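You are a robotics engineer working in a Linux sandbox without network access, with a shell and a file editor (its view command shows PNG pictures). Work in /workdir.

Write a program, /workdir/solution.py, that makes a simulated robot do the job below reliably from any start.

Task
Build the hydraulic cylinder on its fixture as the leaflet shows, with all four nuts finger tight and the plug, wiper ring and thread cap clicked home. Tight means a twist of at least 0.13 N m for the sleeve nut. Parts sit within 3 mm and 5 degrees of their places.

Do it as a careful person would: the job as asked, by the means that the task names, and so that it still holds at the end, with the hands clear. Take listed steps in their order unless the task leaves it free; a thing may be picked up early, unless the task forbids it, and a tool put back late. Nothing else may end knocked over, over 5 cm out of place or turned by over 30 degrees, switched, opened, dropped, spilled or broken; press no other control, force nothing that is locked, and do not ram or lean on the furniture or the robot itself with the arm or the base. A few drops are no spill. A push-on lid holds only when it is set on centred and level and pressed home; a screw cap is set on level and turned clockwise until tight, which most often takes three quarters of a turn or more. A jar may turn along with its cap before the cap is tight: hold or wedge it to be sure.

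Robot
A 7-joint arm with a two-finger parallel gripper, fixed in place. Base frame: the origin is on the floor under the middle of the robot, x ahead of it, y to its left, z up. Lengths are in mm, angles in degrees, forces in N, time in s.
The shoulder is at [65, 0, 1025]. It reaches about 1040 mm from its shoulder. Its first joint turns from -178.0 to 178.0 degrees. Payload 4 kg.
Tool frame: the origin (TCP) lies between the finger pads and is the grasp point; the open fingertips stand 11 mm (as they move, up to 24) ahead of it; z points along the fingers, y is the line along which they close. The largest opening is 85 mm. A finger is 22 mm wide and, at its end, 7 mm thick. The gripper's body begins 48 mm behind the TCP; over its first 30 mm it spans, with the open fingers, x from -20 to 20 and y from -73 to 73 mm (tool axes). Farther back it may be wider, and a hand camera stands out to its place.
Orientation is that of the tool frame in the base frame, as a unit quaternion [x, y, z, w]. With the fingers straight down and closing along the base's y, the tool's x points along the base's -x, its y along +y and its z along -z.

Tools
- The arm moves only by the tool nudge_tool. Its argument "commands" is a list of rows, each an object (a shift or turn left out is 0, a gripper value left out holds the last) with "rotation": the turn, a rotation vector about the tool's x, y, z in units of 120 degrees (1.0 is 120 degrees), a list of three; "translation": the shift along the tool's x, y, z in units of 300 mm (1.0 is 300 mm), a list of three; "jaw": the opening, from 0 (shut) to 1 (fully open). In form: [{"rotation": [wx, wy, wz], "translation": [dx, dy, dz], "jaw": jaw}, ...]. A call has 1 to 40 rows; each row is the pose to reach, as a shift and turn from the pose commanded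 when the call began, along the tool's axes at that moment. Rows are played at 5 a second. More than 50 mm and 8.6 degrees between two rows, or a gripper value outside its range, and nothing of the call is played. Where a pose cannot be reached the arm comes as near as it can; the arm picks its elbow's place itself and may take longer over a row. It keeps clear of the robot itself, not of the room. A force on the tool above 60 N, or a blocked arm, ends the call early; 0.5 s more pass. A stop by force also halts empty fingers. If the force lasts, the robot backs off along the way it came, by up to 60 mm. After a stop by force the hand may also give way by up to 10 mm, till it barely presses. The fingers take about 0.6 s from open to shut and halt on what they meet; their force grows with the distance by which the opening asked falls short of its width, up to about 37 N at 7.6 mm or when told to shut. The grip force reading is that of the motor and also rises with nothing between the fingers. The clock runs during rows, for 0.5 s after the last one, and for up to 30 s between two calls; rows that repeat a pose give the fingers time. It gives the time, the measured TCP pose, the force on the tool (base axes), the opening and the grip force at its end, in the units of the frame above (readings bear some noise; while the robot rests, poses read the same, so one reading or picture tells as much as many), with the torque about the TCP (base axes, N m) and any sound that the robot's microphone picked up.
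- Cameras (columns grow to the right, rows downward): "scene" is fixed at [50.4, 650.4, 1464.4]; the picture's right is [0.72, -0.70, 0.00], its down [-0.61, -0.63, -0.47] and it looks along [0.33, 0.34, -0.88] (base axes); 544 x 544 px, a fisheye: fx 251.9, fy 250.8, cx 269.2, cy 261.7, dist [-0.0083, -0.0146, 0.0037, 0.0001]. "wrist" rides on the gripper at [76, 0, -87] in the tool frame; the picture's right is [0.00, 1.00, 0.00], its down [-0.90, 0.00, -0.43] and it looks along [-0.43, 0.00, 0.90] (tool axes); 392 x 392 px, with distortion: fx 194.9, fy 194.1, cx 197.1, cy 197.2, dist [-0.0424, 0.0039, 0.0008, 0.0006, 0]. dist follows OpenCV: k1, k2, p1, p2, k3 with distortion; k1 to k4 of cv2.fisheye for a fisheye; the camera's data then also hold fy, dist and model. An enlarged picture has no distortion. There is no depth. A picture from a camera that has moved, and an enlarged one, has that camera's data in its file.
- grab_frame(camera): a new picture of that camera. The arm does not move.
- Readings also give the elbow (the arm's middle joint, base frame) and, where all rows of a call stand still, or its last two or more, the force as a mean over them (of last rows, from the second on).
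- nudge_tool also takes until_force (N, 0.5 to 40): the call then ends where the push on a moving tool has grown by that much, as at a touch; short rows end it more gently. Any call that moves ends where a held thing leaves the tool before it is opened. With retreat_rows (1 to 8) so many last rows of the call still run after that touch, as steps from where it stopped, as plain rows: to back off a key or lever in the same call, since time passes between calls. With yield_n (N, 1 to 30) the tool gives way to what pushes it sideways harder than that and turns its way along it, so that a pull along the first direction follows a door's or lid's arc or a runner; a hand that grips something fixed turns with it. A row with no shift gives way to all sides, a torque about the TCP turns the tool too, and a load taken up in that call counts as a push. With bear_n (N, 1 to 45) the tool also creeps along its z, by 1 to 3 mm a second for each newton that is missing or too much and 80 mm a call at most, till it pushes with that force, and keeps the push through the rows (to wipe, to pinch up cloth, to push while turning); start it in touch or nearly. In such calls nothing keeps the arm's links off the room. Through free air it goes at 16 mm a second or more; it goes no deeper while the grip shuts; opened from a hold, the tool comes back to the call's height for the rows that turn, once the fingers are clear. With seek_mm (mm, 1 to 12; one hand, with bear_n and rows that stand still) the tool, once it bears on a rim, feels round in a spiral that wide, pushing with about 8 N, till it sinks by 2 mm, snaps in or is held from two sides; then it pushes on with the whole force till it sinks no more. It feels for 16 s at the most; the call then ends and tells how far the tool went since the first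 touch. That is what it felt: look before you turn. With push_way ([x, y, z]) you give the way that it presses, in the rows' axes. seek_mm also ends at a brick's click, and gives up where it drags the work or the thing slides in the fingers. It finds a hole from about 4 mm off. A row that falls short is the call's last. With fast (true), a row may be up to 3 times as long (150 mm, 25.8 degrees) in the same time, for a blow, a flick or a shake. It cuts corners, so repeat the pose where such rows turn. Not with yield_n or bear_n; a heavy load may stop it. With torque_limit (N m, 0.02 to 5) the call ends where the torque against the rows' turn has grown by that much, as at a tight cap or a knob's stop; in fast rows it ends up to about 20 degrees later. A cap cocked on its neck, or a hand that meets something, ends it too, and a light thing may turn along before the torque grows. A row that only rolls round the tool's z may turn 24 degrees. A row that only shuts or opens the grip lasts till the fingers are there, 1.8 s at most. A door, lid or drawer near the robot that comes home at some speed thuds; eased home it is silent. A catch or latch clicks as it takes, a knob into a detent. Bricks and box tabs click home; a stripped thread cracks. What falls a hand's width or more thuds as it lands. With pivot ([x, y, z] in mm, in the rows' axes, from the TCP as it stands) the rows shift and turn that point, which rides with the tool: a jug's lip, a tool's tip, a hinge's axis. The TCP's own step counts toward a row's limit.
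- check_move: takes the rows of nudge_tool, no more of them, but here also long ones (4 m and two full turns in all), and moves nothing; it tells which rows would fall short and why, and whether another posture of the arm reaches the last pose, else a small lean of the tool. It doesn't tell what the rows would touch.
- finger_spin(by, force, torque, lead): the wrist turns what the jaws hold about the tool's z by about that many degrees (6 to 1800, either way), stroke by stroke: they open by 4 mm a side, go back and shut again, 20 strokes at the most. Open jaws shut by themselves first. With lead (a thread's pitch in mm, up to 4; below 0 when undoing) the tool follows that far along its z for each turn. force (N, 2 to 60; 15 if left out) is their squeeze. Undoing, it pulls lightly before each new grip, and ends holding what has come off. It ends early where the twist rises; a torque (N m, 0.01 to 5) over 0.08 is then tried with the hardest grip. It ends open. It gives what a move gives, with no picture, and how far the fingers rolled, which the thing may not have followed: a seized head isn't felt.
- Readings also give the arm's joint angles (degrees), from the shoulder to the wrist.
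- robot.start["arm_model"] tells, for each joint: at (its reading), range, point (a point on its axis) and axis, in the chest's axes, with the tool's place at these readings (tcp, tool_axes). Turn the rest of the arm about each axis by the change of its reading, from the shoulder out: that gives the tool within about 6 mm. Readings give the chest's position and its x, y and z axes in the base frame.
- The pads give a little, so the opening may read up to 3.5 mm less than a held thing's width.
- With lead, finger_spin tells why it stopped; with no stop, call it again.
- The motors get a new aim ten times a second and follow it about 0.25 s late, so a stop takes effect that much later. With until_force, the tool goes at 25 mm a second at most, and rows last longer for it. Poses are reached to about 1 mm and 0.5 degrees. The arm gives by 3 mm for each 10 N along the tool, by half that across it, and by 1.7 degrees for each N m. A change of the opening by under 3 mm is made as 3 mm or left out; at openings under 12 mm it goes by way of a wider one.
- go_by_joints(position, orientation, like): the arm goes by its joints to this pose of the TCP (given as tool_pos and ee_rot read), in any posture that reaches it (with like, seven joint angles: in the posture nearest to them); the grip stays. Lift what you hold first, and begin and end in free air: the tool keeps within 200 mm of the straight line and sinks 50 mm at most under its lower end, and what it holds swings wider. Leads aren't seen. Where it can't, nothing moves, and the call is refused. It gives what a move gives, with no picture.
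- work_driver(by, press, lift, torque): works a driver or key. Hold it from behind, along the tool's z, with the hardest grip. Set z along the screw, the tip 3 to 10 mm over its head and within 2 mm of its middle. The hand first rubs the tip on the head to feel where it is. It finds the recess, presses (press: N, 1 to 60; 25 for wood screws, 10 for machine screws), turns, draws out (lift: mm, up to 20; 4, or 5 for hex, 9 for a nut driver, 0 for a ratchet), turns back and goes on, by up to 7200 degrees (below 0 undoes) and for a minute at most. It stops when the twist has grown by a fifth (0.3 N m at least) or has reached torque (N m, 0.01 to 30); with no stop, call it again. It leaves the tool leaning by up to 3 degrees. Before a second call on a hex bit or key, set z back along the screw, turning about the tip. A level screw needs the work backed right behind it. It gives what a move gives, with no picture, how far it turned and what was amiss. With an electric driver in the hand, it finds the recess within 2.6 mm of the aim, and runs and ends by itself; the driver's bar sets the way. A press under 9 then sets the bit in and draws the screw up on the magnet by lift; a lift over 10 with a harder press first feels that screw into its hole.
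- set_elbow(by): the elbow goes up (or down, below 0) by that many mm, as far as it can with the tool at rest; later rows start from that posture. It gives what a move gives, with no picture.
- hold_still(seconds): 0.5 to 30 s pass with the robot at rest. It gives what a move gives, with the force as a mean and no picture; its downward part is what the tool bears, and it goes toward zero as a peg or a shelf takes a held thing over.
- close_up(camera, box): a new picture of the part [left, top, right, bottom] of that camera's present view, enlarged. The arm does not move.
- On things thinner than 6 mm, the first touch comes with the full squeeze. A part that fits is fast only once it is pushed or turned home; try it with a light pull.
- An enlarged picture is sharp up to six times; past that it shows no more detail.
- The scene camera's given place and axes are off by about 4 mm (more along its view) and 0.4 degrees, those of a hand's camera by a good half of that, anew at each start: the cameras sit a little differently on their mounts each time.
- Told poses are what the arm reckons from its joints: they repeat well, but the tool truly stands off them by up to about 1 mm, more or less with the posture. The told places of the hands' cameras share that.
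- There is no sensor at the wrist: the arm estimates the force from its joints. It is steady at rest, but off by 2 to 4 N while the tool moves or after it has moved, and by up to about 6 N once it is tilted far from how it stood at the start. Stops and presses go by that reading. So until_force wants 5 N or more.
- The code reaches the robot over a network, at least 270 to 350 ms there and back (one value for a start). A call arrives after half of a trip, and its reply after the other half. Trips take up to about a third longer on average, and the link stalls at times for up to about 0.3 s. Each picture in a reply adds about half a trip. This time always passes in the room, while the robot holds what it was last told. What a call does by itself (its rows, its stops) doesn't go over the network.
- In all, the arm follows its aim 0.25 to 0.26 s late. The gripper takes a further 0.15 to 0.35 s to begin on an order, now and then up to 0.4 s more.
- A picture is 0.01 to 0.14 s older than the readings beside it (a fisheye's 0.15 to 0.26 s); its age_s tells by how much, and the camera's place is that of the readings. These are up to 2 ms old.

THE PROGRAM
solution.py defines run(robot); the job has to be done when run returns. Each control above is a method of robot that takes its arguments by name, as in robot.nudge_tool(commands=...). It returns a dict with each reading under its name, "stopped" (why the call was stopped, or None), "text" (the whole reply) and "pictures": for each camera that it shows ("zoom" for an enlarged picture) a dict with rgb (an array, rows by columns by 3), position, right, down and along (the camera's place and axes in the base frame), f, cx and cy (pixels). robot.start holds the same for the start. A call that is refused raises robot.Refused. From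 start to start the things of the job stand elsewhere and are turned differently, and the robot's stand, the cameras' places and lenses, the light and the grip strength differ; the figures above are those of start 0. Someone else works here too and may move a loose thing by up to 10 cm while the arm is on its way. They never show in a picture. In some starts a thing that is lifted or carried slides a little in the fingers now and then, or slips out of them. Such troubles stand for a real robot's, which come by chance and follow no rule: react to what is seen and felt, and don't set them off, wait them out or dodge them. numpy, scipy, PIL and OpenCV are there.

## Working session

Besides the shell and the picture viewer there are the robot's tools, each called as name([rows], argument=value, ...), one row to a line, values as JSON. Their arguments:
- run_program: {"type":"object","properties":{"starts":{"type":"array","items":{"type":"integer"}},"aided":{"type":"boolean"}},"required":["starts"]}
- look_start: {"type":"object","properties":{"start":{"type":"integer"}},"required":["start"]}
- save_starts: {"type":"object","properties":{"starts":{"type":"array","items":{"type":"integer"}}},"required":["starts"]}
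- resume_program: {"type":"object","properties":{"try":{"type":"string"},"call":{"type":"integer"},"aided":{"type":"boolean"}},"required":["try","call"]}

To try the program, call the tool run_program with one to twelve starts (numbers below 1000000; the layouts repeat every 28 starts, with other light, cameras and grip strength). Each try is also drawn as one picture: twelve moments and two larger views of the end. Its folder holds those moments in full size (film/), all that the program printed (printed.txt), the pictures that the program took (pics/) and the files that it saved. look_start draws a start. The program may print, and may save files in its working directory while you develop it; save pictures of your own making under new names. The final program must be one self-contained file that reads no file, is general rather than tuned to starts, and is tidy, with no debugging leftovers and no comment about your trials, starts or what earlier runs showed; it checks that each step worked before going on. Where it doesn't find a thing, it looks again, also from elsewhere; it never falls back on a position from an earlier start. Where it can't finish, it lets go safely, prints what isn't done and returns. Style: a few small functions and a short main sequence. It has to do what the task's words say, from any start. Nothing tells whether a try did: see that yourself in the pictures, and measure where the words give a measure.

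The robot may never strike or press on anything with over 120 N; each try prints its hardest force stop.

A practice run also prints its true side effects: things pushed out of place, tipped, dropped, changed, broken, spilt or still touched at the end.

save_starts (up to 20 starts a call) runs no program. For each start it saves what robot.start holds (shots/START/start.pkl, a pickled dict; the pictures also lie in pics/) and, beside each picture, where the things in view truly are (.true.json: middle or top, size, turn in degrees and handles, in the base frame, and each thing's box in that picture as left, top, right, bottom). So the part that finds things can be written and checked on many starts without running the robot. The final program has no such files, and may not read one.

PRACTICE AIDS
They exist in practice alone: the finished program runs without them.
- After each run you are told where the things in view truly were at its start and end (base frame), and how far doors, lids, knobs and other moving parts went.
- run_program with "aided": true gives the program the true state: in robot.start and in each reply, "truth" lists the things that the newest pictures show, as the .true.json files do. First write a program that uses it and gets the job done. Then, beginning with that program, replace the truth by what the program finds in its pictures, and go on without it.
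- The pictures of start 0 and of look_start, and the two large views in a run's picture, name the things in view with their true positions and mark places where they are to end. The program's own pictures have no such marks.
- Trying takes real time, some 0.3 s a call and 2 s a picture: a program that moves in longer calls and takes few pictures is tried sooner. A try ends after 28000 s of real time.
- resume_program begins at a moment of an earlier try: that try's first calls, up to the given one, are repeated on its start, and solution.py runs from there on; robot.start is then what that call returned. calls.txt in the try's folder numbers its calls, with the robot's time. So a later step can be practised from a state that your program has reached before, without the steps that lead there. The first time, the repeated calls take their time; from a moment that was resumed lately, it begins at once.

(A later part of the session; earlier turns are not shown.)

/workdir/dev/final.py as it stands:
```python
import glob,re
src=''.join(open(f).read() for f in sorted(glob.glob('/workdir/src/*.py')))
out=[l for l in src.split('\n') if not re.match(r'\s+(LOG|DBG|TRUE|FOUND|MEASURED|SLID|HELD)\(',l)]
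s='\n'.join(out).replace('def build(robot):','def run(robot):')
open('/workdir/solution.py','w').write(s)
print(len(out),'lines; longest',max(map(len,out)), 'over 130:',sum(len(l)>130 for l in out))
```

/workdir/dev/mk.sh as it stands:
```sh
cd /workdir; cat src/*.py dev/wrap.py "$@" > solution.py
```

```bash
cd /workdir && cat src/e_bench.py src/f_handle.py
```

```text
# ---------------------------------------------------------------- the bench

# Views as (the hand's lean, how far above the picture's middle the thing is seen), in the order of preference.
FROM_ABOVE = [(10, 14), (0, 24), (0, 12)] + [(lean, 14) for lean in range(15, 56, 5)]
ASLANT = [(0, -8), (0, 0), (20, 35), (30, 26), (40, 16), (50, 10)]
PARTS = [name for name in SHAPES if name != "seal rest"] + ["sleeve nut"] * 3


class Bench:
    """The fixture, the parts fitted to it and the loose ones round it."""

    def __init__(self, arm):
        fixture, self.wood = search_fixture(arm)
        self.arm, self.fixture = arm, measure_fixture(arm, fixture)
        self.level = self.fixture[2, 3]
        self.loose, self.fitted, self.props, self.held, self.surveys = [], [], [], None, 0
        self.known_spots = [apply(self.fixture, FIXTURE.hull)]
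        self.survey(None)

    def missing(self):
        fitted = [part.name for part in self.fitted]
        return [name for name in dict.fromkeys(PARTS) if fitted.count(name) < PARTS.count(name)]

    def free_height(self, part=None):
        """The height at which the TCP passes over everything, with this part in the fingers."""
        tallest = max([self.level + FIXTURE.height] + [other.hull[:, 2].max() for other in self.fitted])
        hanging = 0 if part is None else norm(part.hull - self.arm.tool[:3, 3], axis=1).max()
        return tallest + 14 + max(26, hanging + 6)

    def face(self, point, distance, views, turn=0):
        """Goes to the first of the views that is in reach. False if none is."""
        for lean, above in views:
            view = facing(point, heading(point) + turn, lean, distance, above)
            view = raised(view, max(self.free_height() - view[2, 3], 0))
            if reachable(view):
                self.arm.travel(view, self.free_height(), OPEN)
                return True
        return False

    def inspect(self, point, radius, distance, wanted, turn=0):
        """Looks at a patch of the bench from above and notes the parts on it. Returns the wanted ones."""
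        if not self.face(point, distance, FROM_ABOVE, turn):
            return []
        picture = self.arm.look(point, radius)
        painted = colours(picture, self.wood)
        found = spot_parts(picture, painted, self, wanted)

        def outdated(old):
            shown = painted[picture.silhouette(old.shape, old.pose)]
            gone = picture.shows(picture.project(old.hull)).all() and (shown == WOOD).mean() > 0.95
            return gone or any(norm((old.middle - new.middle)[:2]) < 0.7 * (old.shape.radius + new.shape.radius)
                               for new in found)

        self.loose = [old for old in self.loose if not outdated(old)] + found
        self.known_spots += [part.middle for part in found if part.score > 0.6]
        for seal in (part for part in found if part.name == "barrel seal" and not self.props):
            rest = match([picture], "seal rest", (*seal.middle[:2], self.level), 0, 12, 1.5)
            self.props += [rest] if rest.score > 0.5 else []
        FOUND(self,found)
        return [part for part in found if part.name == wanted]

    def survey(self, wanted):
        """Looks the whole bench over; each further time from other places."""
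        columns = (-300, 20, 340) if self.surveys % 2 == 0 else (-460, -140, 180, 500)
        for x, y in [(x, -125) for x in columns] + [(x, 125) for x in columns[::-1]]:
            self.inspect(apply(self.fixture, (x, y, 10)), 185, 470, wanted, (0, 0, 25, -25)[self.surveys % 4])
        self.surveys += 1

    def measure(self, part):
        """Settles from two close views how the part rests. False if it is no such part."""
        pictures = [look_at(self.arm, part)]
        if self.face(part.middle, 340, ASLANT):
            pictures.append(look_at(self.arm, part))
        matches = [match(pictures, part.name, (*part.middle[:2], self.level + height), tilt, 14, 1)
                   for tilt, height in attitudes(part.name)]
        # An underside has more edges to miss.
        best = max(matches, key=lambda guess: guess.score + 0.1 * (guess.tilt > 150))
        MEASURED(self,part,matches,best)
        part.pose = best.pose
        return best.score > 0.35

    def find(self, name):
        """A loose part of this name, freshly measured."""
        surveys = self.surveys + 4
        for _ in range(20):
            known = [part for part in self.loose if part.name == name]
            if not known and self.surveys == surveys:
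                break
            if not known:
                self.survey(name)
                continue
            last = max(known, key=lambda part: part.score)
            self.loose.remove(last)
            found = self.inspect(last.middle, 125, 330, name)
            part = min(found, key=lambda part: norm(part.middle - last.middle) - 100 * part.score, default=None)
            if part and norm(part.middle - last.middle) < 60:
                if self.measure(part):
                    return part
                self.loose.remove(part)
            elif part:
                part.score += 1
        raise Failed(f"the {name} was not found")

    def things(self, but=None):
        """Points on the fixture and on all other things but one."""
        others = [other.hull for other in self.loose + self.fitted + self.props if other is not but]
        return np.vstack([apply(self.fixture, FIXTURE.hull), apply(self.fixture, PLATE)] + others)

    def obstacles(self, part, near):
        """Points on what stands round `near`, other than the part. The leaflet leans behind all parts."""
        x, y, _ = apply(inv(self.fixture), near)
        across, up = (values.ravel() for values in np.meshgrid(np.arange(-300, 301, 15), np.arange(0, 290, 12)))
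        leaflet = apply(self.fixture, np.c_[x + across, max(225, y + part.shape.radius + 18) + 0.26 * up, up])
        points = np.vstack([self.things(part), leaflet])
        return points[norm((points - near)[:, :2], axis=1) < 150 + 1.2 * (points[:, 2] - self.level)]

    def free_spots(self):
        """Places between the things seen, so surely on the bench, the roomiest first."""
        outline = cv2.convexHull(np.vstack(self.known_spots)[:, :2].astype(np.float32))
        spots = apply(self.fixture, grid(450, 30))
        spots = spots[abs(norm((spots - SHOULDER)[:, :2], axis=1) - 530) < 110]
        taken = self.things()[:, :2]
        inside = np.array([cv2.pointPolygonTest(outline, spot[:2].tolist(), True) for spot in spots])
        room = np.minimum(cKDTree(taken).query(spots[:, :2])[0], 50 + 2 * inside)
        return spots[np.argsort(-room)][:50]


def look_at(arm, part):
    return arm.look(part.middle, part.shape.size + 16)


# ---------------------------------------------------------------- handling

# Per standing part: its width between the pads, and the height of the fingertips above its foot.
GRIPS = {"port plug": (18.8, 10.5), "barrel seal": (7.6, 0.7), "cylinder barrel": (48.6, 46), "piston rod": (15.8, 92),
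         "stop tube": (29.3, 11), "gland bush": (48.8, 9.5), "head cap": (28, 18), "sleeve nut": (17, 8.5),
         "wiper ring": (25.7, 1.8), "thread cap": (18, 5)}
SEAL_WALL, HEAD_WIDTH = 20.6, 80
PAD = 6


def pad_height(lean):
    """How high the middle of the grip has to stay for the corners of the fingertips to clear a surface."""
    return 0.7 + PAD * np.cos(np.radians(lean)) + 10.5 * abs(np.sin(np.radians(lean)))


@dataclass
class Grasp:
    part: Part
    width: float
    yaw: float              # against the part's yaw
    lean: float = 0
    swivel: float = 0       # the change of lean that stands a fallen part up, or lays an inverted one down
    aside: float = 0        # from the part's axis to the middle of the grip
    lift: float = 0         # above the usual grip
    tight: bool = False     # the fingers open less than usual
    held: np.ndarray = None     # the part's pose in the tool frame, once it is taken
    seen: np.ndarray = None     # the same as the camera sees it, to tell a slide by

    @property
    def opening(self):
        return min(self.width + (7 if self.tight else 9 if self.aside else 13), OPEN)

    @property
    def release(self):
        return min(self.width + (5 if self.aside else 9), OPEN)

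    @property
    def hover(self):
        """How far back the fingers are clear of the part."""
        return max(self.part.hull[:, 2].max() - self.tool()[2, 3] + 36, 55) / np.cos(np.radians(self.lean))

    @property
    def skew(self):
        """The angle between the pads and a standing nut's flats."""
        return abs(self.yaw % 60 - 30) if self.part.name == "sleeve nut" and not self.part.lying else 0

    @property
    def ready(self):
        """Whether the part can be fitted as it is held."""
        return self.part.tilt < 30 and self.lean == self.lift == self.skew == 0

    @property
    def useful(self):
        """Whether it serves for more than bringing the part to a better place."""
        return self.ready or self.swivel != 0

    def tool(self):
        part, to_tcp = self.part, frame((0, self.aside, PAD - fingertip(self.width)))
        if part.tilt < 30:
            height = max(GRIPS[part.name][1] + PAD + self.lift, pad_height(self.lean))
            return part.pose @ pointing((0, 0, height), self.yaw, self.lean) @ to_tcp
        point, yaw = part.middle, part.yaw + self.yaw
        point[2] = max(point[2], part.hull[:, 2].min() + pad_height(self.lean) + self.lift)
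        if self.swivel:
            to_be_down = np.sign(self.lean) * direction(yaw)
            point -= to_be_down * max(pad_height(self.lean + self.swivel) - ((part.hull - point) @ to_be_down).max(), 0)
        return pointing(point, yaw, self.lean) @ to_tcp


def grasps(part):
    """All ways to take the part."""
    (width, height), length = GRIPS[part.name], part.shape.height
    yaws, leans = range(0, 360, 15), (0, 8, 16, 24, 32, 40, -12, -24)
    if part.name == "barrel seal":
        sides = (SEAL_WALL, -SEAL_WALL)
        ways = [Grasp(part, width, yaw, lean, aside=aside) for yaw, lean, aside in product(yaws, leans, sides)]
        return [grasp for grasp in ways if apply(grasp.tool(), (0, 0, fingertip(width)))[2] > part.foot[2]]
    if part.tilt < 30:
        styles = [{}, {"tight": True}] + ([{"tight": True, "lift": 4}] if length - height > 8 else [])
        ways = [Grasp(part, width, yaw, lean, **style) for yaw, lean, style in product(yaws, leans, styles)]
        return [grasp for grasp in ways if grasp.skew < 30]
    if part.name == "head cap":
        width, yaws = HEAD_WIDTH, range(0, 360, 90)
    if part.tilt > 150:
        ways = [(50, -90), (-40, 90)] + [(lean, 0) for lean in leans]
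        return [Grasp(part, width, yaw, *way) for yaw, way in product(yaws, ways)]
    holds = [(width, 0), (width, 180)] + [(length, yaw) for yaw in (90, 270) if length < OPEN - 10]
    ways = product(holds, leans + (48,), (0, 8), (False, True))
    return ([Grasp(part, width, 180, 50, -part.tilt), Grasp(part, width, 0, -40, part.tilt)]
            + [Grasp(part, *hold, lean, lift=lift, tight=tight) for hold, lean, lift, tight in ways])


def clearance(tool, grasp, points):
    """The least room between the hand and the points, on its way to `tool` and up again. Below 0 they overlap."""
    back = backed(tool, grasp.hover)
    over = within_reach(raised(back, CARRYING - back[2, 3]))
    if not reachable(tool) or not reachable(over) or overreach(tool @ frame((0, 0, 40 - grasp.hover))) > 0:
        return -np.inf
    boxes, room = hand_boxes(grasp.opening), np.inf
    for pose in [back, raised(back, 50)] + [raised(tool, height) for height in (0, 45, 90, 135)]:
        local = apply(inv(within_reach(pose)), points)[:, None]
        outside = np.maximum(boxes[:, 0] - local, local - boxes[:, 1])
        room = min(room, (norm(np.maximum(outside, 0), axis=2) + np.minimum(outside.max(2), 0)).min(initial=99))
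    return room


def plan_grasp(bench, part):
    """The best way to take the part."""
    def cost(grasp):
        detour = 0 if grasp.useful else 5 + abs(grasp.lean) / 20 + grasp.lift / 4 + grasp.skew / 10
        return detour + 2.5 * grasp.tight + abs(wrap(part.yaw + grasp.yaw - heading(part.middle))) / 100

    points, best, best_merit = bench.obstacles(part, part.middle), None, -np.inf
    for grasp in sorted(grasps(part), key=cost):
        if best_merit > 12 - cost(grasp):
            break
        room = clearance(grasp.tool(), grasp, points)
        merit = min(room, 12) + 3 * min(room - 2, 0) - cost(grasp)
        if room > -3 and merit > best_merit:
            best, best_merit = grasp, merit
    if best is None:
        raise Failed(f"there is no room to take the {part.name}")
    LOG('    plan',part.name,round(part.tilt),'turn',round(wrap(part.yaw+best.yaw-heading(part.middle))),'lean',best.lean,round(best.swivel),'w',best.width,best.lift,best.tight,best.skew,'r',round(norm((part.middle-SHOULDER)[:2])),round(best_merit,1))
    return best


def sight(picture, part, reach):
    """The pose of a resting part within `reach` of where it is thought to be, and the share of its outline found."""
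    turns = (-8, -4, 0, 4, 8) if part.shape.period > 1 or part.lying else (0,)
    poses = [upright(part.middle, turn) @ frame(-part.middle) @ part.pose for turn in turns]
    return fit([picture], part.shape, best_match([picture], part.shape, poses, reach, 0.6))


def take(bench, part):
    """Lifts the part. Returns the grasp."""
    arm, grasp = bench.arm, plan_grasp(bench, part)
    part.score = 2
    arm.travel(backed(grasp.tool(), grasp.hover), bench.free_height(), grasp.opening)
    pose, share = sight(look_at(arm, part), part, 6)
    LOG('    sight',part.name,(pose-part.pose)[:3,3].round(1).tolist(),round(share,2))
    if share < 0.27:
        raise Lost(f"the {part.name} is not where it was")
    part.pose = pose
    tool = grasp.tool()
    arm.play([backed(tool, back) for back in np.r_[np.arange(grasp.hover, 8, -10), 6, 3, 0]], until_force=12)
    if arm.tool[2, 3] < tool[2, 3] + 3:
        arm.jaws(0)
    if abs(arm.gap - grasp.width) > 3.5:
        let_go(bench, grasp)
        raise Lost(f"the fingers did not close on the {part.name}")
    grasp.held = inv(arm.tool) @ part.pose
    grasp.held[1, 3] -= apply(inv(arm.tool), part.middle)[1] + grasp.aside
    part.pose = arm.tool @ grasp.held
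    grasp.seen = inv(arm.tool) @ sight(look_at(arm, part), part, 2)[0]
    bench.loose.remove(part)
    bench.held = grasp
    arm.play([within_reach(raised(arm.aim, height)) for height in (3, 8, 16, 28, 42, 60)])
    check_grip(bench, grasp)
    return grasp


def check_grip(bench, grasp):
    """Keeps track of the held part. One that has slipped out is to be looked for below the hand."""
    arm, part = bench.arm, grasp.part
    part.pose = arm.tool @ grasp.held
    if arm.gap < grasp.width - 3.5:
        bench.loose.append(Part(part.name, upright((*part.middle[:2], bench.level)), 2))
        raise Lost(f"the {part.name} slipped out")


def track_slide(bench, grasp):
    """How far the held part has slid down in the fingers. Takes that into account; inf if the part is askew."""
    arm, shape = bench.arm, grasp.part.shape
    check_grip(bench, grasp)
    picture, before = look_at(arm, grasp.part), arm.tool @ grasp.seen
    picture.others = bench.fitted
    guess = best_match([picture], shape, [raised(before, -drop) for drop in np.arange(-2, 14, 0.5)], 0.6, 0.6)
    pose, share = fit([picture], shape, guess, (0.2, 0.2, 1, 0.1, 0.1, 1))
    drop = before[2, 3] - pose[2, 3]
    SLID(arm,grasp,drop,share)
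    if share < 0.3:
        return np.inf
    if drop > 1.5:
        grasp.held, grasp.seen = (frame((0, 0, drop)) @ pose for pose in (grasp.held, grasp.seen))
    return drop


def carry(bench, grasp, pose):
    """Takes the held part over everything to this pose."""
    try:
        bench.arm.travel(pose @ inv(grasp.held), bench.free_height(grasp.part))
    finally:
        check_grip(bench, grasp)


def room_to_take(part, points, enough):
    """The room that the best useful grasp has, as far as it is short of `enough`."""
    room = -np.inf
    for grasp in (grasp for grasp in grasps(part) if grasp.useful and not grasp.tight):
        room = max(room, clearance(grasp.tool(), grasp, points)) if room < enough else room
    return min(room, enough)


def free_place(bench, grasp):
    """A pose on the bench for the held part, with room to let it go and to take it again."""
    part, lean = grasp.part, grasp.lean + grasp.swivel
    now = wrap(yaw_of(bench.arm.tool) - heading(part.middle))
    best, best_room = None, 0
    for spot in bench.free_spots():
        points = bench.obstacles(part, spot)
        for turn in sorted(range(-120, 121, 30), key=lambda turn: abs(turn - now)):
            pose = part.shape.resting(spot, pointing((0, 0, 0), heading(spot) + turn, lean) @ grasp.held)
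            room = min(clearance(pose @ inv(grasp.held), grasp, points),
                       cKDTree(points[:, :2]).query(apply(pose, part.shape.hull)[:, :2])[0].min(), 20)
            if room > best_room:
                room = min(room, max(room_to_take(Part(part.name, pose), points, 20), 1))
            if room > best_room:
                best, best_room = pose, room
            if room == 20:
                return best
    if best is None:
        raise Failed(f"there is no room to put the {part.name} down")
    return best


def put_down(bench, grasp):
    """Sets the held part on a free place, turned by the grasp's swivel."""
    arm, part, place = bench.arm, grasp.part, free_place(bench, grasp)
    carry(bench, grasp, raised(place, 20))
    arm.shift(-28, 1.5, until_force=6)
    check_grip(bench, grasp)
    LOG('    put',(part.pose-place)[:3,3].round(1).tolist(),round(part.tilt))
    let_go(bench, grasp)
    part.pose = place
    bench.loose.append(part)


def let_go(bench, grasp):
    arm, bench.held = bench.arm, None
    arm.jaws(grasp.release)
    arm.play([backed(arm.aim, back) for back in (3, 8, 16, 28, 42, 60)])


def fetch(bench, name):
    """Takes the part standing and with upright fingers; where need be, it is first brought nearer or stood up."""
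    for _ in range(8):
        grasp = take(bench, bench.find(name))
        if grasp.ready and not grasp.swivel:
            return grasp
        put_down(bench, grasp)
    raise Failed(f"the {name} can't be taken upright")


def turn_over(bench, part):
    """Takes a part whose ends look alike and sets it down the other way up, by a quarter turn at a time."""
    bench.loose.append(part)
    grasp = take(bench, part)
    grasp.held = grasp.held @ frame((0, 0, part.shape.height), (0, 180, 0))
    put_down(bench, grasp)
    for _ in range(5):
        if part.tilt > 30:
            put_down(bench, take(bench, part))
```

```bash
cd /workdir && cat src/g_build.py; cat dev/wrap.py dev/aid.py dev/main.py dev/e24.py dev/lg2.sh
```

```text
# ---------------------------------------------------------------- fitting

@dataclass
class Step:
    """Where a part goes, in the fixture's frame. Heights are those of the part's foot."""
    name: str
    entry: float                # it meets the rim or the rod's tip
    rest: float                 # the fingers let go
    seat: float                 # it is home
    press_gap: float = None     # the opening with which the fingertips press it home
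    clicks: bool = False
    bears: bool = True          # it bears at `rest`, else the hand can't follow it further
    at: tuple = (0, 0)


LEAFLET = [
    Step("port plug", 37, 29.5, 28, press_gap=0, clicks=True, at=PORT),
    Step("barrel seal", 45, 44, 32, press_gap=40.5),
    Step("cylinder barrel", 44, 37, 37),
    Step("piston rod", 107, 44, 44),
    Step("stop tube", 180, 99, 60, bears=False),
    Step("gland bush", 180, 103, 99, press_gap=22, bears=False),
    Step("head cap", 180, 116, 116),
    *(Step("sleeve nut", 141, 140, 132, at=rod) for rod in TIE_RODS),
    Step("wiper ring", 180, 145.5, 144, press_gap=18.5, clicks=True),
    Step("thread cap", 180, 168, 166.5, press_gap=0, clicks=True),
]
NUT_PITCH, NUT_TWIST = 1.5, 0.25
STIFFNESS = 1.55    # N for each mm that the hand is asked into what it bears on


def hold_over(bench, grasp, step):
    """Carries the held part over its place. Returns its pose just above the entry, by a fresh look at the fixture."""
    turn = yaw_of(pointing((0, 0, 0), 90) @ grasp.held)
    place = upright((*step.at, step.entry + 4), 90 * round(turn / 90) if step.name == "head cap" else turn)
    carry(bench, grasp, raised(bench.fixture, 14) @ place)
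    picture = bench.arm.look(apply(bench.fixture, (*step.at, step.entry)), 70)
    picture.others = bench.fitted + [grasp.part]
    fixture, share = fit([picture], FIXTURE, bench.fixture, (1, 1, 0.05, 0.01, 0.01, 0.1))
    LOG('    refit',step.name,(inv(bench.fixture)@fixture)[:3,3].round(2).tolist(),round(share,2))
    return (fixture if share > 0.4 and norm((fixture - bench.fixture)[:3, 3]) < 2 else bench.fixture) @ place


def height_of(bench, grasp):
    check_grip(bench, grasp)
    return grasp.part.foot[2] - bench.level


def lower(bench, grasp, step):
    """Lowers the held part, slowly at the entry and at the end, till it bears or is down."""
    arm, floor = bench.arm, step.rest - (7 if step.bears else 0)
    start = height = height_of(bench, grasp)
    path = []
    while height > floor:
        height = max(height - (1.3 if height > step.entry - 3 or height < step.rest + 6 else 4), floor)
        path.append(raised(arm.aim, height - start))
    arm.play(path, until_force=7)
    LOG('    lowered',step.name,(inv(bench.fixture)@arm.tool@grasp.held)[:3,3].round(1).tolist())


def insert(bench, grasp, step, above):
    """Lowers the held part from the pose `above` and feels for the way in if it lands early. False if it stays out."""
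    def is_in():
        return arm.clicked or height_of(bench, grasp) < step.rest + 3

    arm = bench.arm
    arm.move(above @ inv(grasp.held), 5)
    for _ in range(3):
        lower(bench, grasp, step)
        if not is_in():
            track_slide(bench, grasp)
        if not is_in():
            arm.play([arm.aim] * 3, bear_n=10, seek_mm=3)
            LOG('    sought',step.name,(inv(bench.fixture)@arm.tool@grasp.held)[:3,3].round(1).tolist())
        if is_in():
            return True
    arm.shift(step.entry + 10 - height_of(bench, grasp), 5)
    return False


def set_on(bench, step, wary):
    """Fetches a part and sets it on its place. One that won't go in, or hangs low in the fingers, is put back."""
    bench.arm.clicked = False
    grasp = fetch(bench, step.name)
    above = hold_over(bench, grasp, step)
    if track_slide(bench, grasp) > 3.5 and wary or not insert(bench, grasp, step, above):
        put_down(bench, grasp)
        raise Lost(f"the {step.name} did not sit well in the fingers")
    if step.name == "sleeve nut":
        spin(bench.arm, 1650)
    let_go(bench, grasp)


def push_down(arm, top, step, limit):
    """Presses till the part is home or the force passes `limit`, and goes up again.

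    Returns how far above `top` the hand got, or inf if the fingertips spread and began to slide off.
    """
    arm.shift(-12)
    idle = arm.reply["wrist_force"][2]
    arm.shift(-26, 1.5, until_force=6)
    for _ in range(25):
        push, proud = arm.reply["wrist_force"][2] - idle, arm.tool[2, 3] - top[2, 3]
        home = push > 12 and (arm.clicked if step.clicks else proud < 1.2)
        spread = arm.gap > step.press_gap + 3
        if home or spread or push > limit or not -3 < proud < step.rest - step.seat + 6:
            break
        arm.play([raised(arm.aim, -1.5), raised(arm.aim, -3)])
    LOG('    pressed',step.name,round(push,1),round(proud,1),arm.clicked,'SPREAD' if spread else '')
    if spread:
        arm.shift(push / STIFFNESS)
        arm.jaws(2 * SHAPES[step.name].radius + 6)
    arm.shift(30 + push)
    return np.inf if spread else proud


def press(bench, part, step):
    """Presses on the part's top with the fingertips till it clicks or is down on its seat. False if it isn't there.

    A ring may sit askew, so the hand is turned by a right angle before it presses harder.
    """
    arm, point = bench.arm, apply(part.pose, (0, 0, part.shape.height + fingertip(step.press_gap)))
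    for turn, limit in ((90, 27), (0, 32), (90, 32), (0, 40), (90, 48), (0, 48)):
        top = pointing(point, yaw_of(bench.fixture) + turn)
        arm.travel(raised(top, 30), bench.free_height(), step.press_gap)
        proud = push_down(arm, top, step, limit)
        in_vain = part.name == "wiper ring" and limit > (30 if proud < 0.5 else 35)
        if proud < -3 or in_vain or proud < 2 and (arm.clicked or not step.clicks):
            return proud >= -3
    raise Failed(f"the {part.name} does not go home")


def locate(bench, part, least_share=0.35):
    """Measures a part that should be on its seat, from further views where need be. False if it isn't there."""
    arm, pictures = bench.arm, []
    turns = range(0, 60, 6) if part.shape.period == 60 else (0,)
    guesses = [raised(part.pose, height) @ upright((0, 0, 0), turn) for height in range(-1, 12) for turn in turns]
    for view in (None, 40, -40):
        if view is not None:
            bench.face(part.middle, 260, FROM_ABOVE, view)
        pictures.append(look_at(arm, part))
        pictures[-1].others = bench.fitted
        guess = best_match(pictures, part.shape, guesses, 1.3, 0.6)
        pose, share = fit(pictures, part.shape, guess, (0.5, 0.5, 1, 0.1, 0.1, 3))
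        LOG('    locate',part.name,(inv(part.pose)@pose)[:3,3].round(1).tolist(),round(share,2))
        if share > least_share and (pose[2, 3] < part.foot[2] + 2.5 or view == -40):
            part.pose = pose
            return True
    return False


def fit_part(bench, step):
    """Fits one part and makes sure of it. One that slips out right over its place may have dropped into it.

    The wiper ring clicks only one way up, which can't be seen, so a silent one is turned over.
    """
    part, silent = Part(step.name, bench.fixture @ upright((*step.at, step.seat))), False
    for attempt in range(10):
        slipped = None
        try:
            if silent:
                print(f"the {step.name} did not click; turning it over")
                silent = False
                turn_over(bench, Part(part.name, part.pose))
            set_on(bench, step, wary=attempt < 4)
        except Lost as trouble:
            LOG('    LOST',trouble)
            print(f"{trouble}; trying again")
            slipped, bench.held = bench.held, None
            if slipped is None or norm((slipped.part.foot - part.foot)[:2]) > 10:
                continue
            let_go(bench, slipped)
        there = locate(bench, part, 0.5 if slipped else 0.35) if step.press_gap is None else press(bench, part, step)
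        silent = there and step.clicks and not bench.arm.clicked
        if there and not silent:
            break
    else:
        raise Failed(f"the {step.name} could not be fitted")
    TRUE(bench.arm,bench,part)
    if part.foot[2] - bench.level > (step.rest if step.name == "sleeve nut" else step.seat) + 3:
        raise Failed(f"the {step.name} is not down on its seat")
    bench.fitted.append(part)


# ---------------------------------------------------------------- the nuts

def spin(arm, degrees, **options):
    """Screws a nut down by so many degrees, or till the twist rises. Returns how far the fingers rolled."""
    rolled = 0
    while rolled < degrees - 30:
        reply = arm.note(arm.robot.finger_spin(by=degrees - rolled, lead=NUT_PITCH, **options))
        rolled += reply["fingers rolled"]
        if reply["stopped"] or reply["fingers rolled"] < 30:
            break
    return rolled


def twist_felt(reply):
    """The twist at which the last turning ended (N m)."""
    stop = reply["stopped"] or ""
    slipped = re.search(r"at about ([\d.]+) N m", stop)
    return NUT_TWIST if "torque asked for" in stop else float(slipped[1]) if slipped else 0


def tighten(bench, nut):
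    """Turns a nut till it is tight. True if it was so already."""
    arm, ahead = bench.arm, heading(nut.middle)
    grasp = Grasp(nut, GRIPS[nut.name][0], ahead - nut.yaw)
    arm.travel(raised(grasp.tool(), 55), bench.free_height(), grasp.release)
    nut.pose = raised(nut.pose, bench.level + 132 - nut.foot[2])
    if not locate(bench, nut):
        raise Failed("a sleeve nut has come off")
    grasp.yaw = wrap(nut.yaw + 90 - ahead, 60) + ahead - nut.yaw
    seated = nut.foot[2] < bench.level + 135
    arm.travel(raised(grasp.tool(), 20), bench.free_height(), grasp.release)
    arm.move(grasp.tool(), 4, until_force=10)
    rolled = spin(arm, 1800, torque=NUT_TWIST)
    twist = twist_felt(arm.reply)
    LOG('    tight',seated,rolled,twist)
    arm.shift(50)
    TRUE(arm,bench,nut)
    return seated and rolled < 60 and twist > 0.18


def tighten_nuts(bench):
    """Goes round the nuts crosswise till none of them turns any further."""
    loose = [part for part in bench.fitted if part.name == "sleeve nut"]
    for _ in range(5):
        loose = [nut for nut in loose if not tighten(bench, nut)]
    if loose:
        raise Failed("a sleeve nut does not get tight")


# ---------------------------------------------------------------- the job

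def stand_clear(arm, bench):
    """Puts down what the fingers still hold, and takes the hand up and away."""
    try:
        if bench and bench.held:
            put_down(bench, bench.held)
    except (Failed, arm.robot.Refused) as trouble:
        print(f"could not put the part on a free place: {trouble}")
        arm.shift(-400, 5, until_force=6)
        let_go(bench, bench.held)
    arm.shift(max(HIGH - arm.tool[2, 3], 0), 10)


def build(robot):
    arm, bench, to_do = Arm(robot), None, list(LEAFLET)
    try:
        bench = Bench(arm)
        for step, following in zip(LEAFLET, LEAFLET[1:] + [None]):
            fit_part(bench, step)
            if step.name == "sleeve nut" and following.name != step.name:
                tighten_nuts(bench)
            to_do.remove(step)
        print("The cylinder is built.")
    except (Failed, robot.Refused) as trouble:
        LOG('FAILED',trouble)
        print(f"Stopped: {trouble}. Not done: {', '.join(step.name for step in to_do)}.")
    stand_clear(arm, bench)

# ======== development wrapper ========
import pickle as _pk, time as _time, inspect as _ins, traceback as _tb
def LOG(*a):
    with open('log.txt','a') as f: print(*a,file=f)
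_STD=('clock','tool_pos','ee_rot','wrist_force','ft_torque','finger_gap','grasp_force','joint angles','elbow','chest position','chest axes',"joints allow a turn about the tool's z of")
class Spy:
    def __init__(s,robot,n0=0):
        s._r=robot; s.start=dict(robot.start); s.Refused=robot.Refused; s.n=n0; s.truth={}; s._last=robot.start.get('truth'); s._t=_time.time()
        if 'wrist' not in (s.start.get('pictures') or {}):
            s.start['pictures']=robot.grab_frame(camera='wrist')['pictures']; s.n=globals().get('N0',0)+1
    def __getattr__(s,name):
        def call(**k):
            who='<'.join(f.function for f in _ins.stack(0)[1:7] if f.function not in ('play','run','_run','<module>','_run_code','_run_module_as_main','<lambda>'))
            opt={a:(len(b) if a=='commands' else b) for a,b in k.items() if a not in('position','orientation','like')}
            if 'commands' in k: opt['d']=(np.array(k['commands'][-1]['translation'])*300).round(1).tolist(); opt['jaw']=round(k['commands'][-1].get('jaw',-1/85)*85,1)
            try: o=getattr(s._r,name)(**k)
            except s._r.Refused as e: LOG('REFUSED',name,who,opt,e); raise
            s.n+=1
            if 'truth' in o: s._last=o['truth']
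            if 'tool_pos' in o:
                R=Rotation.from_quat(o['ee_rot']).as_matrix()
                extra=[l for l in o['text'].split('\n') if l.split(':')[0] not in _STD]
                LOG(f"{s.n} {o['clock']} {name[:6]} {who} {opt} p{o['tool_pos']} yaw{np.degrees(np.arctan2(R[1,0],R[0,0])):.1f} z{np.degrees(R[:2,2]).round(1)} F{o['wrist_force']} T{o['ft_torque']} g{o['finger_gap']}/{o['grasp_force']} j{np.round(o['joint angles']).astype(int).tolist()}",o['stopped'] or '',extra or '')
                s._o=o
            else: LOG(s.n,name,who,opt)
            if o.get('pictures'):
                for c,p in o['pictures'].items():
                    last=s.__dict__.get('_o',s.start)
                    _pk.dump(dict(data={a:b for a,b in p.items() if a!='rgb'},png=cv2.imencode('.png',p['rgb'])[1],tool=(last['tool_pos'],last['ee_rot']),gap=last['finger_gap'],truth=o.get('truth'),who=who,mount=getattr(s.__dict__.get('arm'),'mount',None),fixture=getattr(s.__dict__.get('bench'),'fixture',None),fitted=[(p.name,p.pose) for p in getattr(s.__dict__.get('bench'),'fitted',[])]),open(f'p{s.n:04d}.pk','wb'))
            return o
        return call
_arm_init=Arm.__init__
def _init(self,robot): _arm_init(self,robot); robot.arm=self
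Arm.__init__=_init
_bench_init=Bench.__init__
def _binit(self,arm): arm.robot.bench=self; _bench_init(self,arm); LOG('    FIX',self.fixture[:3,3].round(2).tolist(),round(yaw_of(self.fixture),2),arm.mount[:3,3].round(2).tolist(),turn_of(arm.mount).round(2).tolist())
Bench.__init__=_binit
def DBG(*a): pass
def _near(arm,part,r=60):
    ts=[t for t in arm.robot._last or [] if t['name']==part.name and norm(t['centre']-part.middle)<r]
    return min(ts,key=lambda t:norm(t['centre']-part.middle),default=None)
def TRUE(arm,bench,part):
    if arm.robot._last is not None and part.name in ('port plug','barrel seal','gland bush','wiper ring','thread cap'): look_at(arm,part)
    for t in arm.robot._last or []:
        p=apply(inv(bench.fixture),t['centre'])
        if t['name'] in SHAPES and norm(p[:2])<100 and p[2]>30 and (t is _near(arm,part) or 1<t['tilt']<179): LOG('    TRUE',t['name'],(p-(0,0,SHAPES[t['name']].height/2)).round(1).tolist(),'tilt',t['tilt'])
def HELD(arm,bench,part,held):
    look_at(arm,part); t=_near(arm,part)
    if t: LOG('    HELD',part.name,(apply(inv(arm.tool),t['centre'])-apply(held,(0,0,part.shape.height/2))).round(1).tolist(),'tilt',t['tilt'],round(part.tilt))
def FOUND(bench,found):
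    for p in found:
        if bench.arm.robot._last and _near(bench.arm,p,20) is None: LOG('    FALSE',p.name,round(p.tilt),round(p.score,2))
def MEASURED(bench,part,matches,best):
    t=_near(bench.arm,best)
    LOG('    measured',part.name,[(round(m.tilt),round(float(m.score),2)) for m in matches],'true',t and (t['tilt'],(best.middle-t['centre']).round(1).tolist()),'at',apply(inv(bench.fixture),best.middle).round().tolist())
def SLID(arm,grasp,drop,share):
    t=_near(arm,grasp.part)
    LOG('    HELD',grasp.part.name,t and (apply(inv(arm.tool),t['centre'])-apply(grasp.held,(0,0,grasp.part.shape.height/2))).round(1).tolist(),'tilt',t and t['tilt'],round(grasp.part.tilt),'slid',round(drop,1),round(share,2))
def run(robot):
    global SPY
    SPY=Spy(robot)
    try: build(SPY)
    except Exception: LOG('FAILED CRASH',_tb.format_exc()); print('CRASH')
_fit_part=fit_part
def fit_part(bench,step):
    if step.name=='wiper ring':
        for _ in range(3):
            try:
                p=bench.find(step.name); bench.loose.remove(p); turn_over(bench,p); look_at(bench.arm,p)
                t=_near(bench.arm,p); LOG('    FLIPPED',t and t['tilt']); print('flipped',t and t['tilt'])
                if t and t['tilt']>170: break
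            except Lost as e: LOG('    LOST',e); print('flip lost',e); bench.held=None
    if step.name=='thread cap' or step is LEAFLET[10]:
        try:
            p=bench.find(step.name); g=take(bench,p); g.held=g.held@frame((0,0,p.shape.height),(0,180,0)); put_down(bench,g)
            put_down(bench,take(bench,p)); look_at(bench.arm,p); t=_near(bench.arm,p); print('laid down',step.name,t and t['tilt'])
        except Lost as e: LOG('    LOST',e); print('lay lost',e); bench.held=None
    _fit_part(bench,step)
sed -E "s/'commands'/n/; s/'jaw': -1.0//; s/nudge_ //; s/'//g; s/  +/ /g; s/ T\[[^]]*\]//; s/ j\[[^]]*\]//; s/<fit_part//g; s/<build//; s/the force on the tool changed.*/FORCE/; s/\[mean force.*//" | cut -c1-${1:-220}
```

```bash
cd /workdir && sh dev/mk.sh dev/aid.py dev/e24.py dev/main.py && python3 -m py_compile solution.py && echo ok
```

```text
ok
```

run_program(starts=[2,88,89], aided=true)

```text
start 2: the program ran to its end; ended at 1928 s after 632 calls; force stops 0; side effects: none; picture: runs/046_start2/film.png
truly, at the start (base frame, mm): barrel seal middle [224.0, 595.0, 754.0], turned -41.0 degrees; cylinder barrel middle [227.0, 389.0, 775.0], turned -119.0 degrees; piston rod middle [46.0, 696.0, 808.0], turned -25.0 degrees; stop tube middle [378.0, 582.0, 751.0], turned 92.0 degrees; gland bush middle [297.0, 646.0, 749.0], turned -123.0 degrees; head cap middle [448.0, 312.0, 754.0], turned -104.0 degrees; sleeve nut middle [442.0, 574.0, 750.0], turned 48.0 degrees; sleeve nut middle [455.0, 185.0, 750.0], turned 172.0 degrees; sleeve nut middle [287.0, 324.0, 750.0], turned 94.0 degrees; sleeve nut middle [467.0, 483.0, 750.0], turned -29.0 degrees; wiper ring middle [518.0, 193.0, 745.0], turned 52.0 degrees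; port plug middle [520.0, 449.0, 750.0], turned -17.0 degrees; thread cap middle [529.0, 390.0, 749.0], turned -17.0 degrees; seal rest middle [224.0, 595.0, 746.0], turned -41.0 degrees
truly, at the end (base frame, mm): cylinder barrel middle [318.0, 474.0, 812.0], turned -167.0 degrees; piston rod middle [319.0, 475.0, 852.0], turned -72.0 degrees; head cap middle [319.0, 474.0, 870.0], turned -135.0 degrees; sleeve nut middle [361.0, 474.0, 882.0], turned 134.0 degrees; sleeve nut middle [318.0, 431.0, 882.0], turned 53.0 degrees; sleeve nut middle [276.0, 474.0, 882.0], turned 26.0 degrees; sleeve nut middle [318.0, 516.0, 882.0], turned -118.0 degrees; wiper ring middle [319.0, 474.0, 889.0], turned 149.0 degrees; port plug middle [376.0, 416.0, 779.0], turned -16.0 degrees; thread cap middle [319.0, 475.0, 916.0], turned -19.0 degrees; seal rest middle [224.0, 595.0, 746.0], turned -41.0 degrees; cylinder leaflet middle [513.0, 688.0, 873.0], turned -43.0 degrees
laid down sleeve nut 90
flipped 180
the wiper ring did not click; turning it over
laid down thread cap 90
The cylinder is built.

start 88: the program ran to its end; ended at 2216 s after 742 calls; force stops 0; side effects: none; picture: runs/046_start88/film.png
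truly, at the start (base frame, mm): cylinder barrel middle [444.0, 602.0, 775.0], turned -40.0 degrees; stop tube middle [325.0, 396.0, 751.0], turned -29.0 degrees; head cap middle [776.0, 337.0, 754.0], turned -114.0 degrees; sleeve nut middle [588.0, 371.0, 750.0], turned 16.0 degrees; sleeve nut middle [557.0, 291.0, 750.0], turned 174.0 degrees; sleeve nut middle [613.0, 55.0, 750.0], turned -59.0 degrees; sleeve nut middle [377.0, 319.0, 750.0], turned 50.0 degrees; wiper ring middle [747.0, 193.0, 745.0], turned 98.0 degrees; port plug middle [555.0, 527.0, 750.0], turned 85.0 degrees; thread cap middle [584.0, 425.0, 749.0], turned 115.0 degrees
truly, at the end (base frame, mm): cylinder barrel middle [424.0, 439.0, 812.0], turned -49.0 degrees; piston rod middle [424.0, 439.0, 852.0], turned 92.0 degrees; head cap middle [425.0, 439.0, 870.0], turned -46.0 degrees; sleeve nut middle [424.0, 396.0, 882.0], turned -130.0 degrees; sleeve nut middle [382.0, 439.0, 882.0], turned 91.0 degrees; sleeve nut middle [467.0, 439.0, 882.0], turned 133.0 degrees; sleeve nut middle [424.0, 481.0, 882.0], turned -55.0 degrees; wiper ring middle [425.0, 439.0, 889.0], turned -171.0 degrees; port plug middle [482.0, 381.0, 779.0], turned 86.0 degrees; thread cap middle [424.0, 439.0, 916.0], turned 147.0 degrees; seal rest middle [244.0, 552.0, 746.0], turned -31.0 degrees; cylinder leaflet middle [658.0, 655.0, 873.0], turned -51.0 degrees
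laid down sleeve nut 90
flipped None
flipped 0
flipped 180
the wiper ring did not click; turning it over
laid down thread cap 90
The cylinder is built.

start 89: the program ran to its end; ended at 2139 s after 712 calls; force stops 0; side effects: none; picture: runs/046_start89/film.png
truly, at the start (base frame, mm): barrel seal middle [197.0, 505.0, 754.0], turned -33.0 degrees; cylinder barrel middle [391.0, 778.0, 775.0], turned -26.0 degrees; piston rod middle [387.0, 585.0, 808.0], turned -75.0 degrees; stop tube middle [292.0, 652.0, 751.0], turned 30.0 degrees; gland bush middle [333.0, 383.0, 749.0], turned -163.0 degrees; head cap middle [741.0, 214.0, 754.0], turned -155.0 degrees; sleeve nut middle [294.0, 452.0, 750.0], turned -24.0 degrees; sleeve nut middle [585.0, 439.0, 750.0], turned 23.0 degrees; thread cap middle [511.0, 308.0, 749.0], turned 150.0 degrees; seal rest middle [197.0, 505.0, 746.0], turned -33.0 degrees
truly, at the end (base frame, mm): cylinder barrel middle [424.0, 439.0, 812.0], turned -30.0 degrees; piston rod middle [424.0, 439.0, 852.0], turned -79.0 degrees; head cap middle [424.0, 439.0, 870.0], turned -136.0 degrees; sleeve nut middle [382.0, 439.0, 882.0], turned -91.0 degrees; sleeve nut middle [424.0, 396.0, 882.0], turned 113.0 degrees; sleeve nut middle [467.0, 439.0, 882.0], turned -169.0 degrees; sleeve nut middle [424.0, 481.0, 882.0], turned -59.0 degrees; wiper ring middle [424.0, 439.0, 889.0], turned 1.0 degrees; port plug middle [482.0, 381.0, 779.0], turned -144.0 degrees; thread cap middle [424.0, 439.0, 916.0], turned -142.0 degrees; cylinder leaflet middle [668.0, 618.0, 873.0], turned -62.0 degrees; seal rest middle [197.0, 505.0, 746.0], turned -33.0 degrees
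the stop tube slipped out; trying again
laid down sleeve nut 90
flip lost the wiper ring slipped out
flipped 0
flipped None
the wiper ring did not click; turning it over
laid down thread cap 90
The cylinder is built.
```

```bash
cd /workdir && for s in 2 88 89; do echo == $s; grep -E "^    (pressed|FLIPPED|LOST|SHORT|tight|sought)" runs/046_start$s/log.txt | tr '\n' ';' | sed 's/  */ /g'; echo; done; python3 dev/final.py && cp solution.py dev/final_v3.py && python3 -m py_compile solution.py && grep -nE "LOG|DBG|TRUE\(|FOUND|MEASURED|SLID" solution.py; (python3 -m pyflakes solution.py 2>&1 | head)
```

```text
== 2
 pressed port plug 27.6 0.3 False ; pressed port plug 23.2 -0.4 True ; pressed barrel seal 29.7 8.7 False ; pressed barrel seal 14.1 0.2 False ; pressed gland bush 16.4 -0.0 False ; tight True 326.0 0.25; tight True 170.0 0.25; tight True 284.0 0.25; tight True 265.0 0.25; tight True 0.0 0.25; tight True 21.0 0.25; tight True 1.0 0.25; tight True 2.0 0.25; FLIPPED 180; pressed wiper ring 31.1 -0.3 False ; pressed wiper ring 33.4 -0.2 False ; pressed wiper ring 26.7 -0.2 True ; pressed thread cap 16.9 -0.6 True ;
== 88
 pressed port plug 17.8 -0.3 True ; pressed barrel seal 24.4 0.1 False ; pressed gland bush 21.9 0.1 False ; tight True 316.0 0.25; tight True 141.0 0.18; tight True 259.0 0.25; tight True 264.0 0.25; tight True 1.0 0.25; tight True 31.0 0.25; tight True 11.0 0.25; tight True 2.0 0.25; SHORT; FLIPPED None; SHORT; FLIPPED 0; SHORT; FLIPPED 180; pressed wiper ring 27.7 0.1 False ; pressed wiper ring 35.3 -0.3 False ; pressed wiper ring 29.5 -0.4 True ; pressed thread cap 23.3 -0.2 True ;
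== 89
 pressed port plug 26.5 -0.3 True ; pressed barrel seal 13.6 0.4 False ; LOST the stop tube slipped out; pressed gland bush 19.4 -0.0 False ; sought head cap [0.2, -0.4, 115.7]; tight True 316.0 0.25; tight True 152.0 0.21; tight True 259.0 0.25; tight True 264.0 0.25; tight True 1.0 0.25; tight True 11.0 0.25; tight True 2.0 0.25; tight True 2.0 0.25; LOST the wiper ring slipped out; FLIPPED 0; SHORT; FLIPPED None; pressed wiper ring 29.5 -0.4 False ; pressed wiper ring 36.1 -0.3 False ; SHORT; pressed wiper ring 17.6 -0.1 True ; pressed thread cap 23.5 -0.8 True ;
1387 lines; longest 120 over 130: 0
python3.13: No module named pyflakes
```

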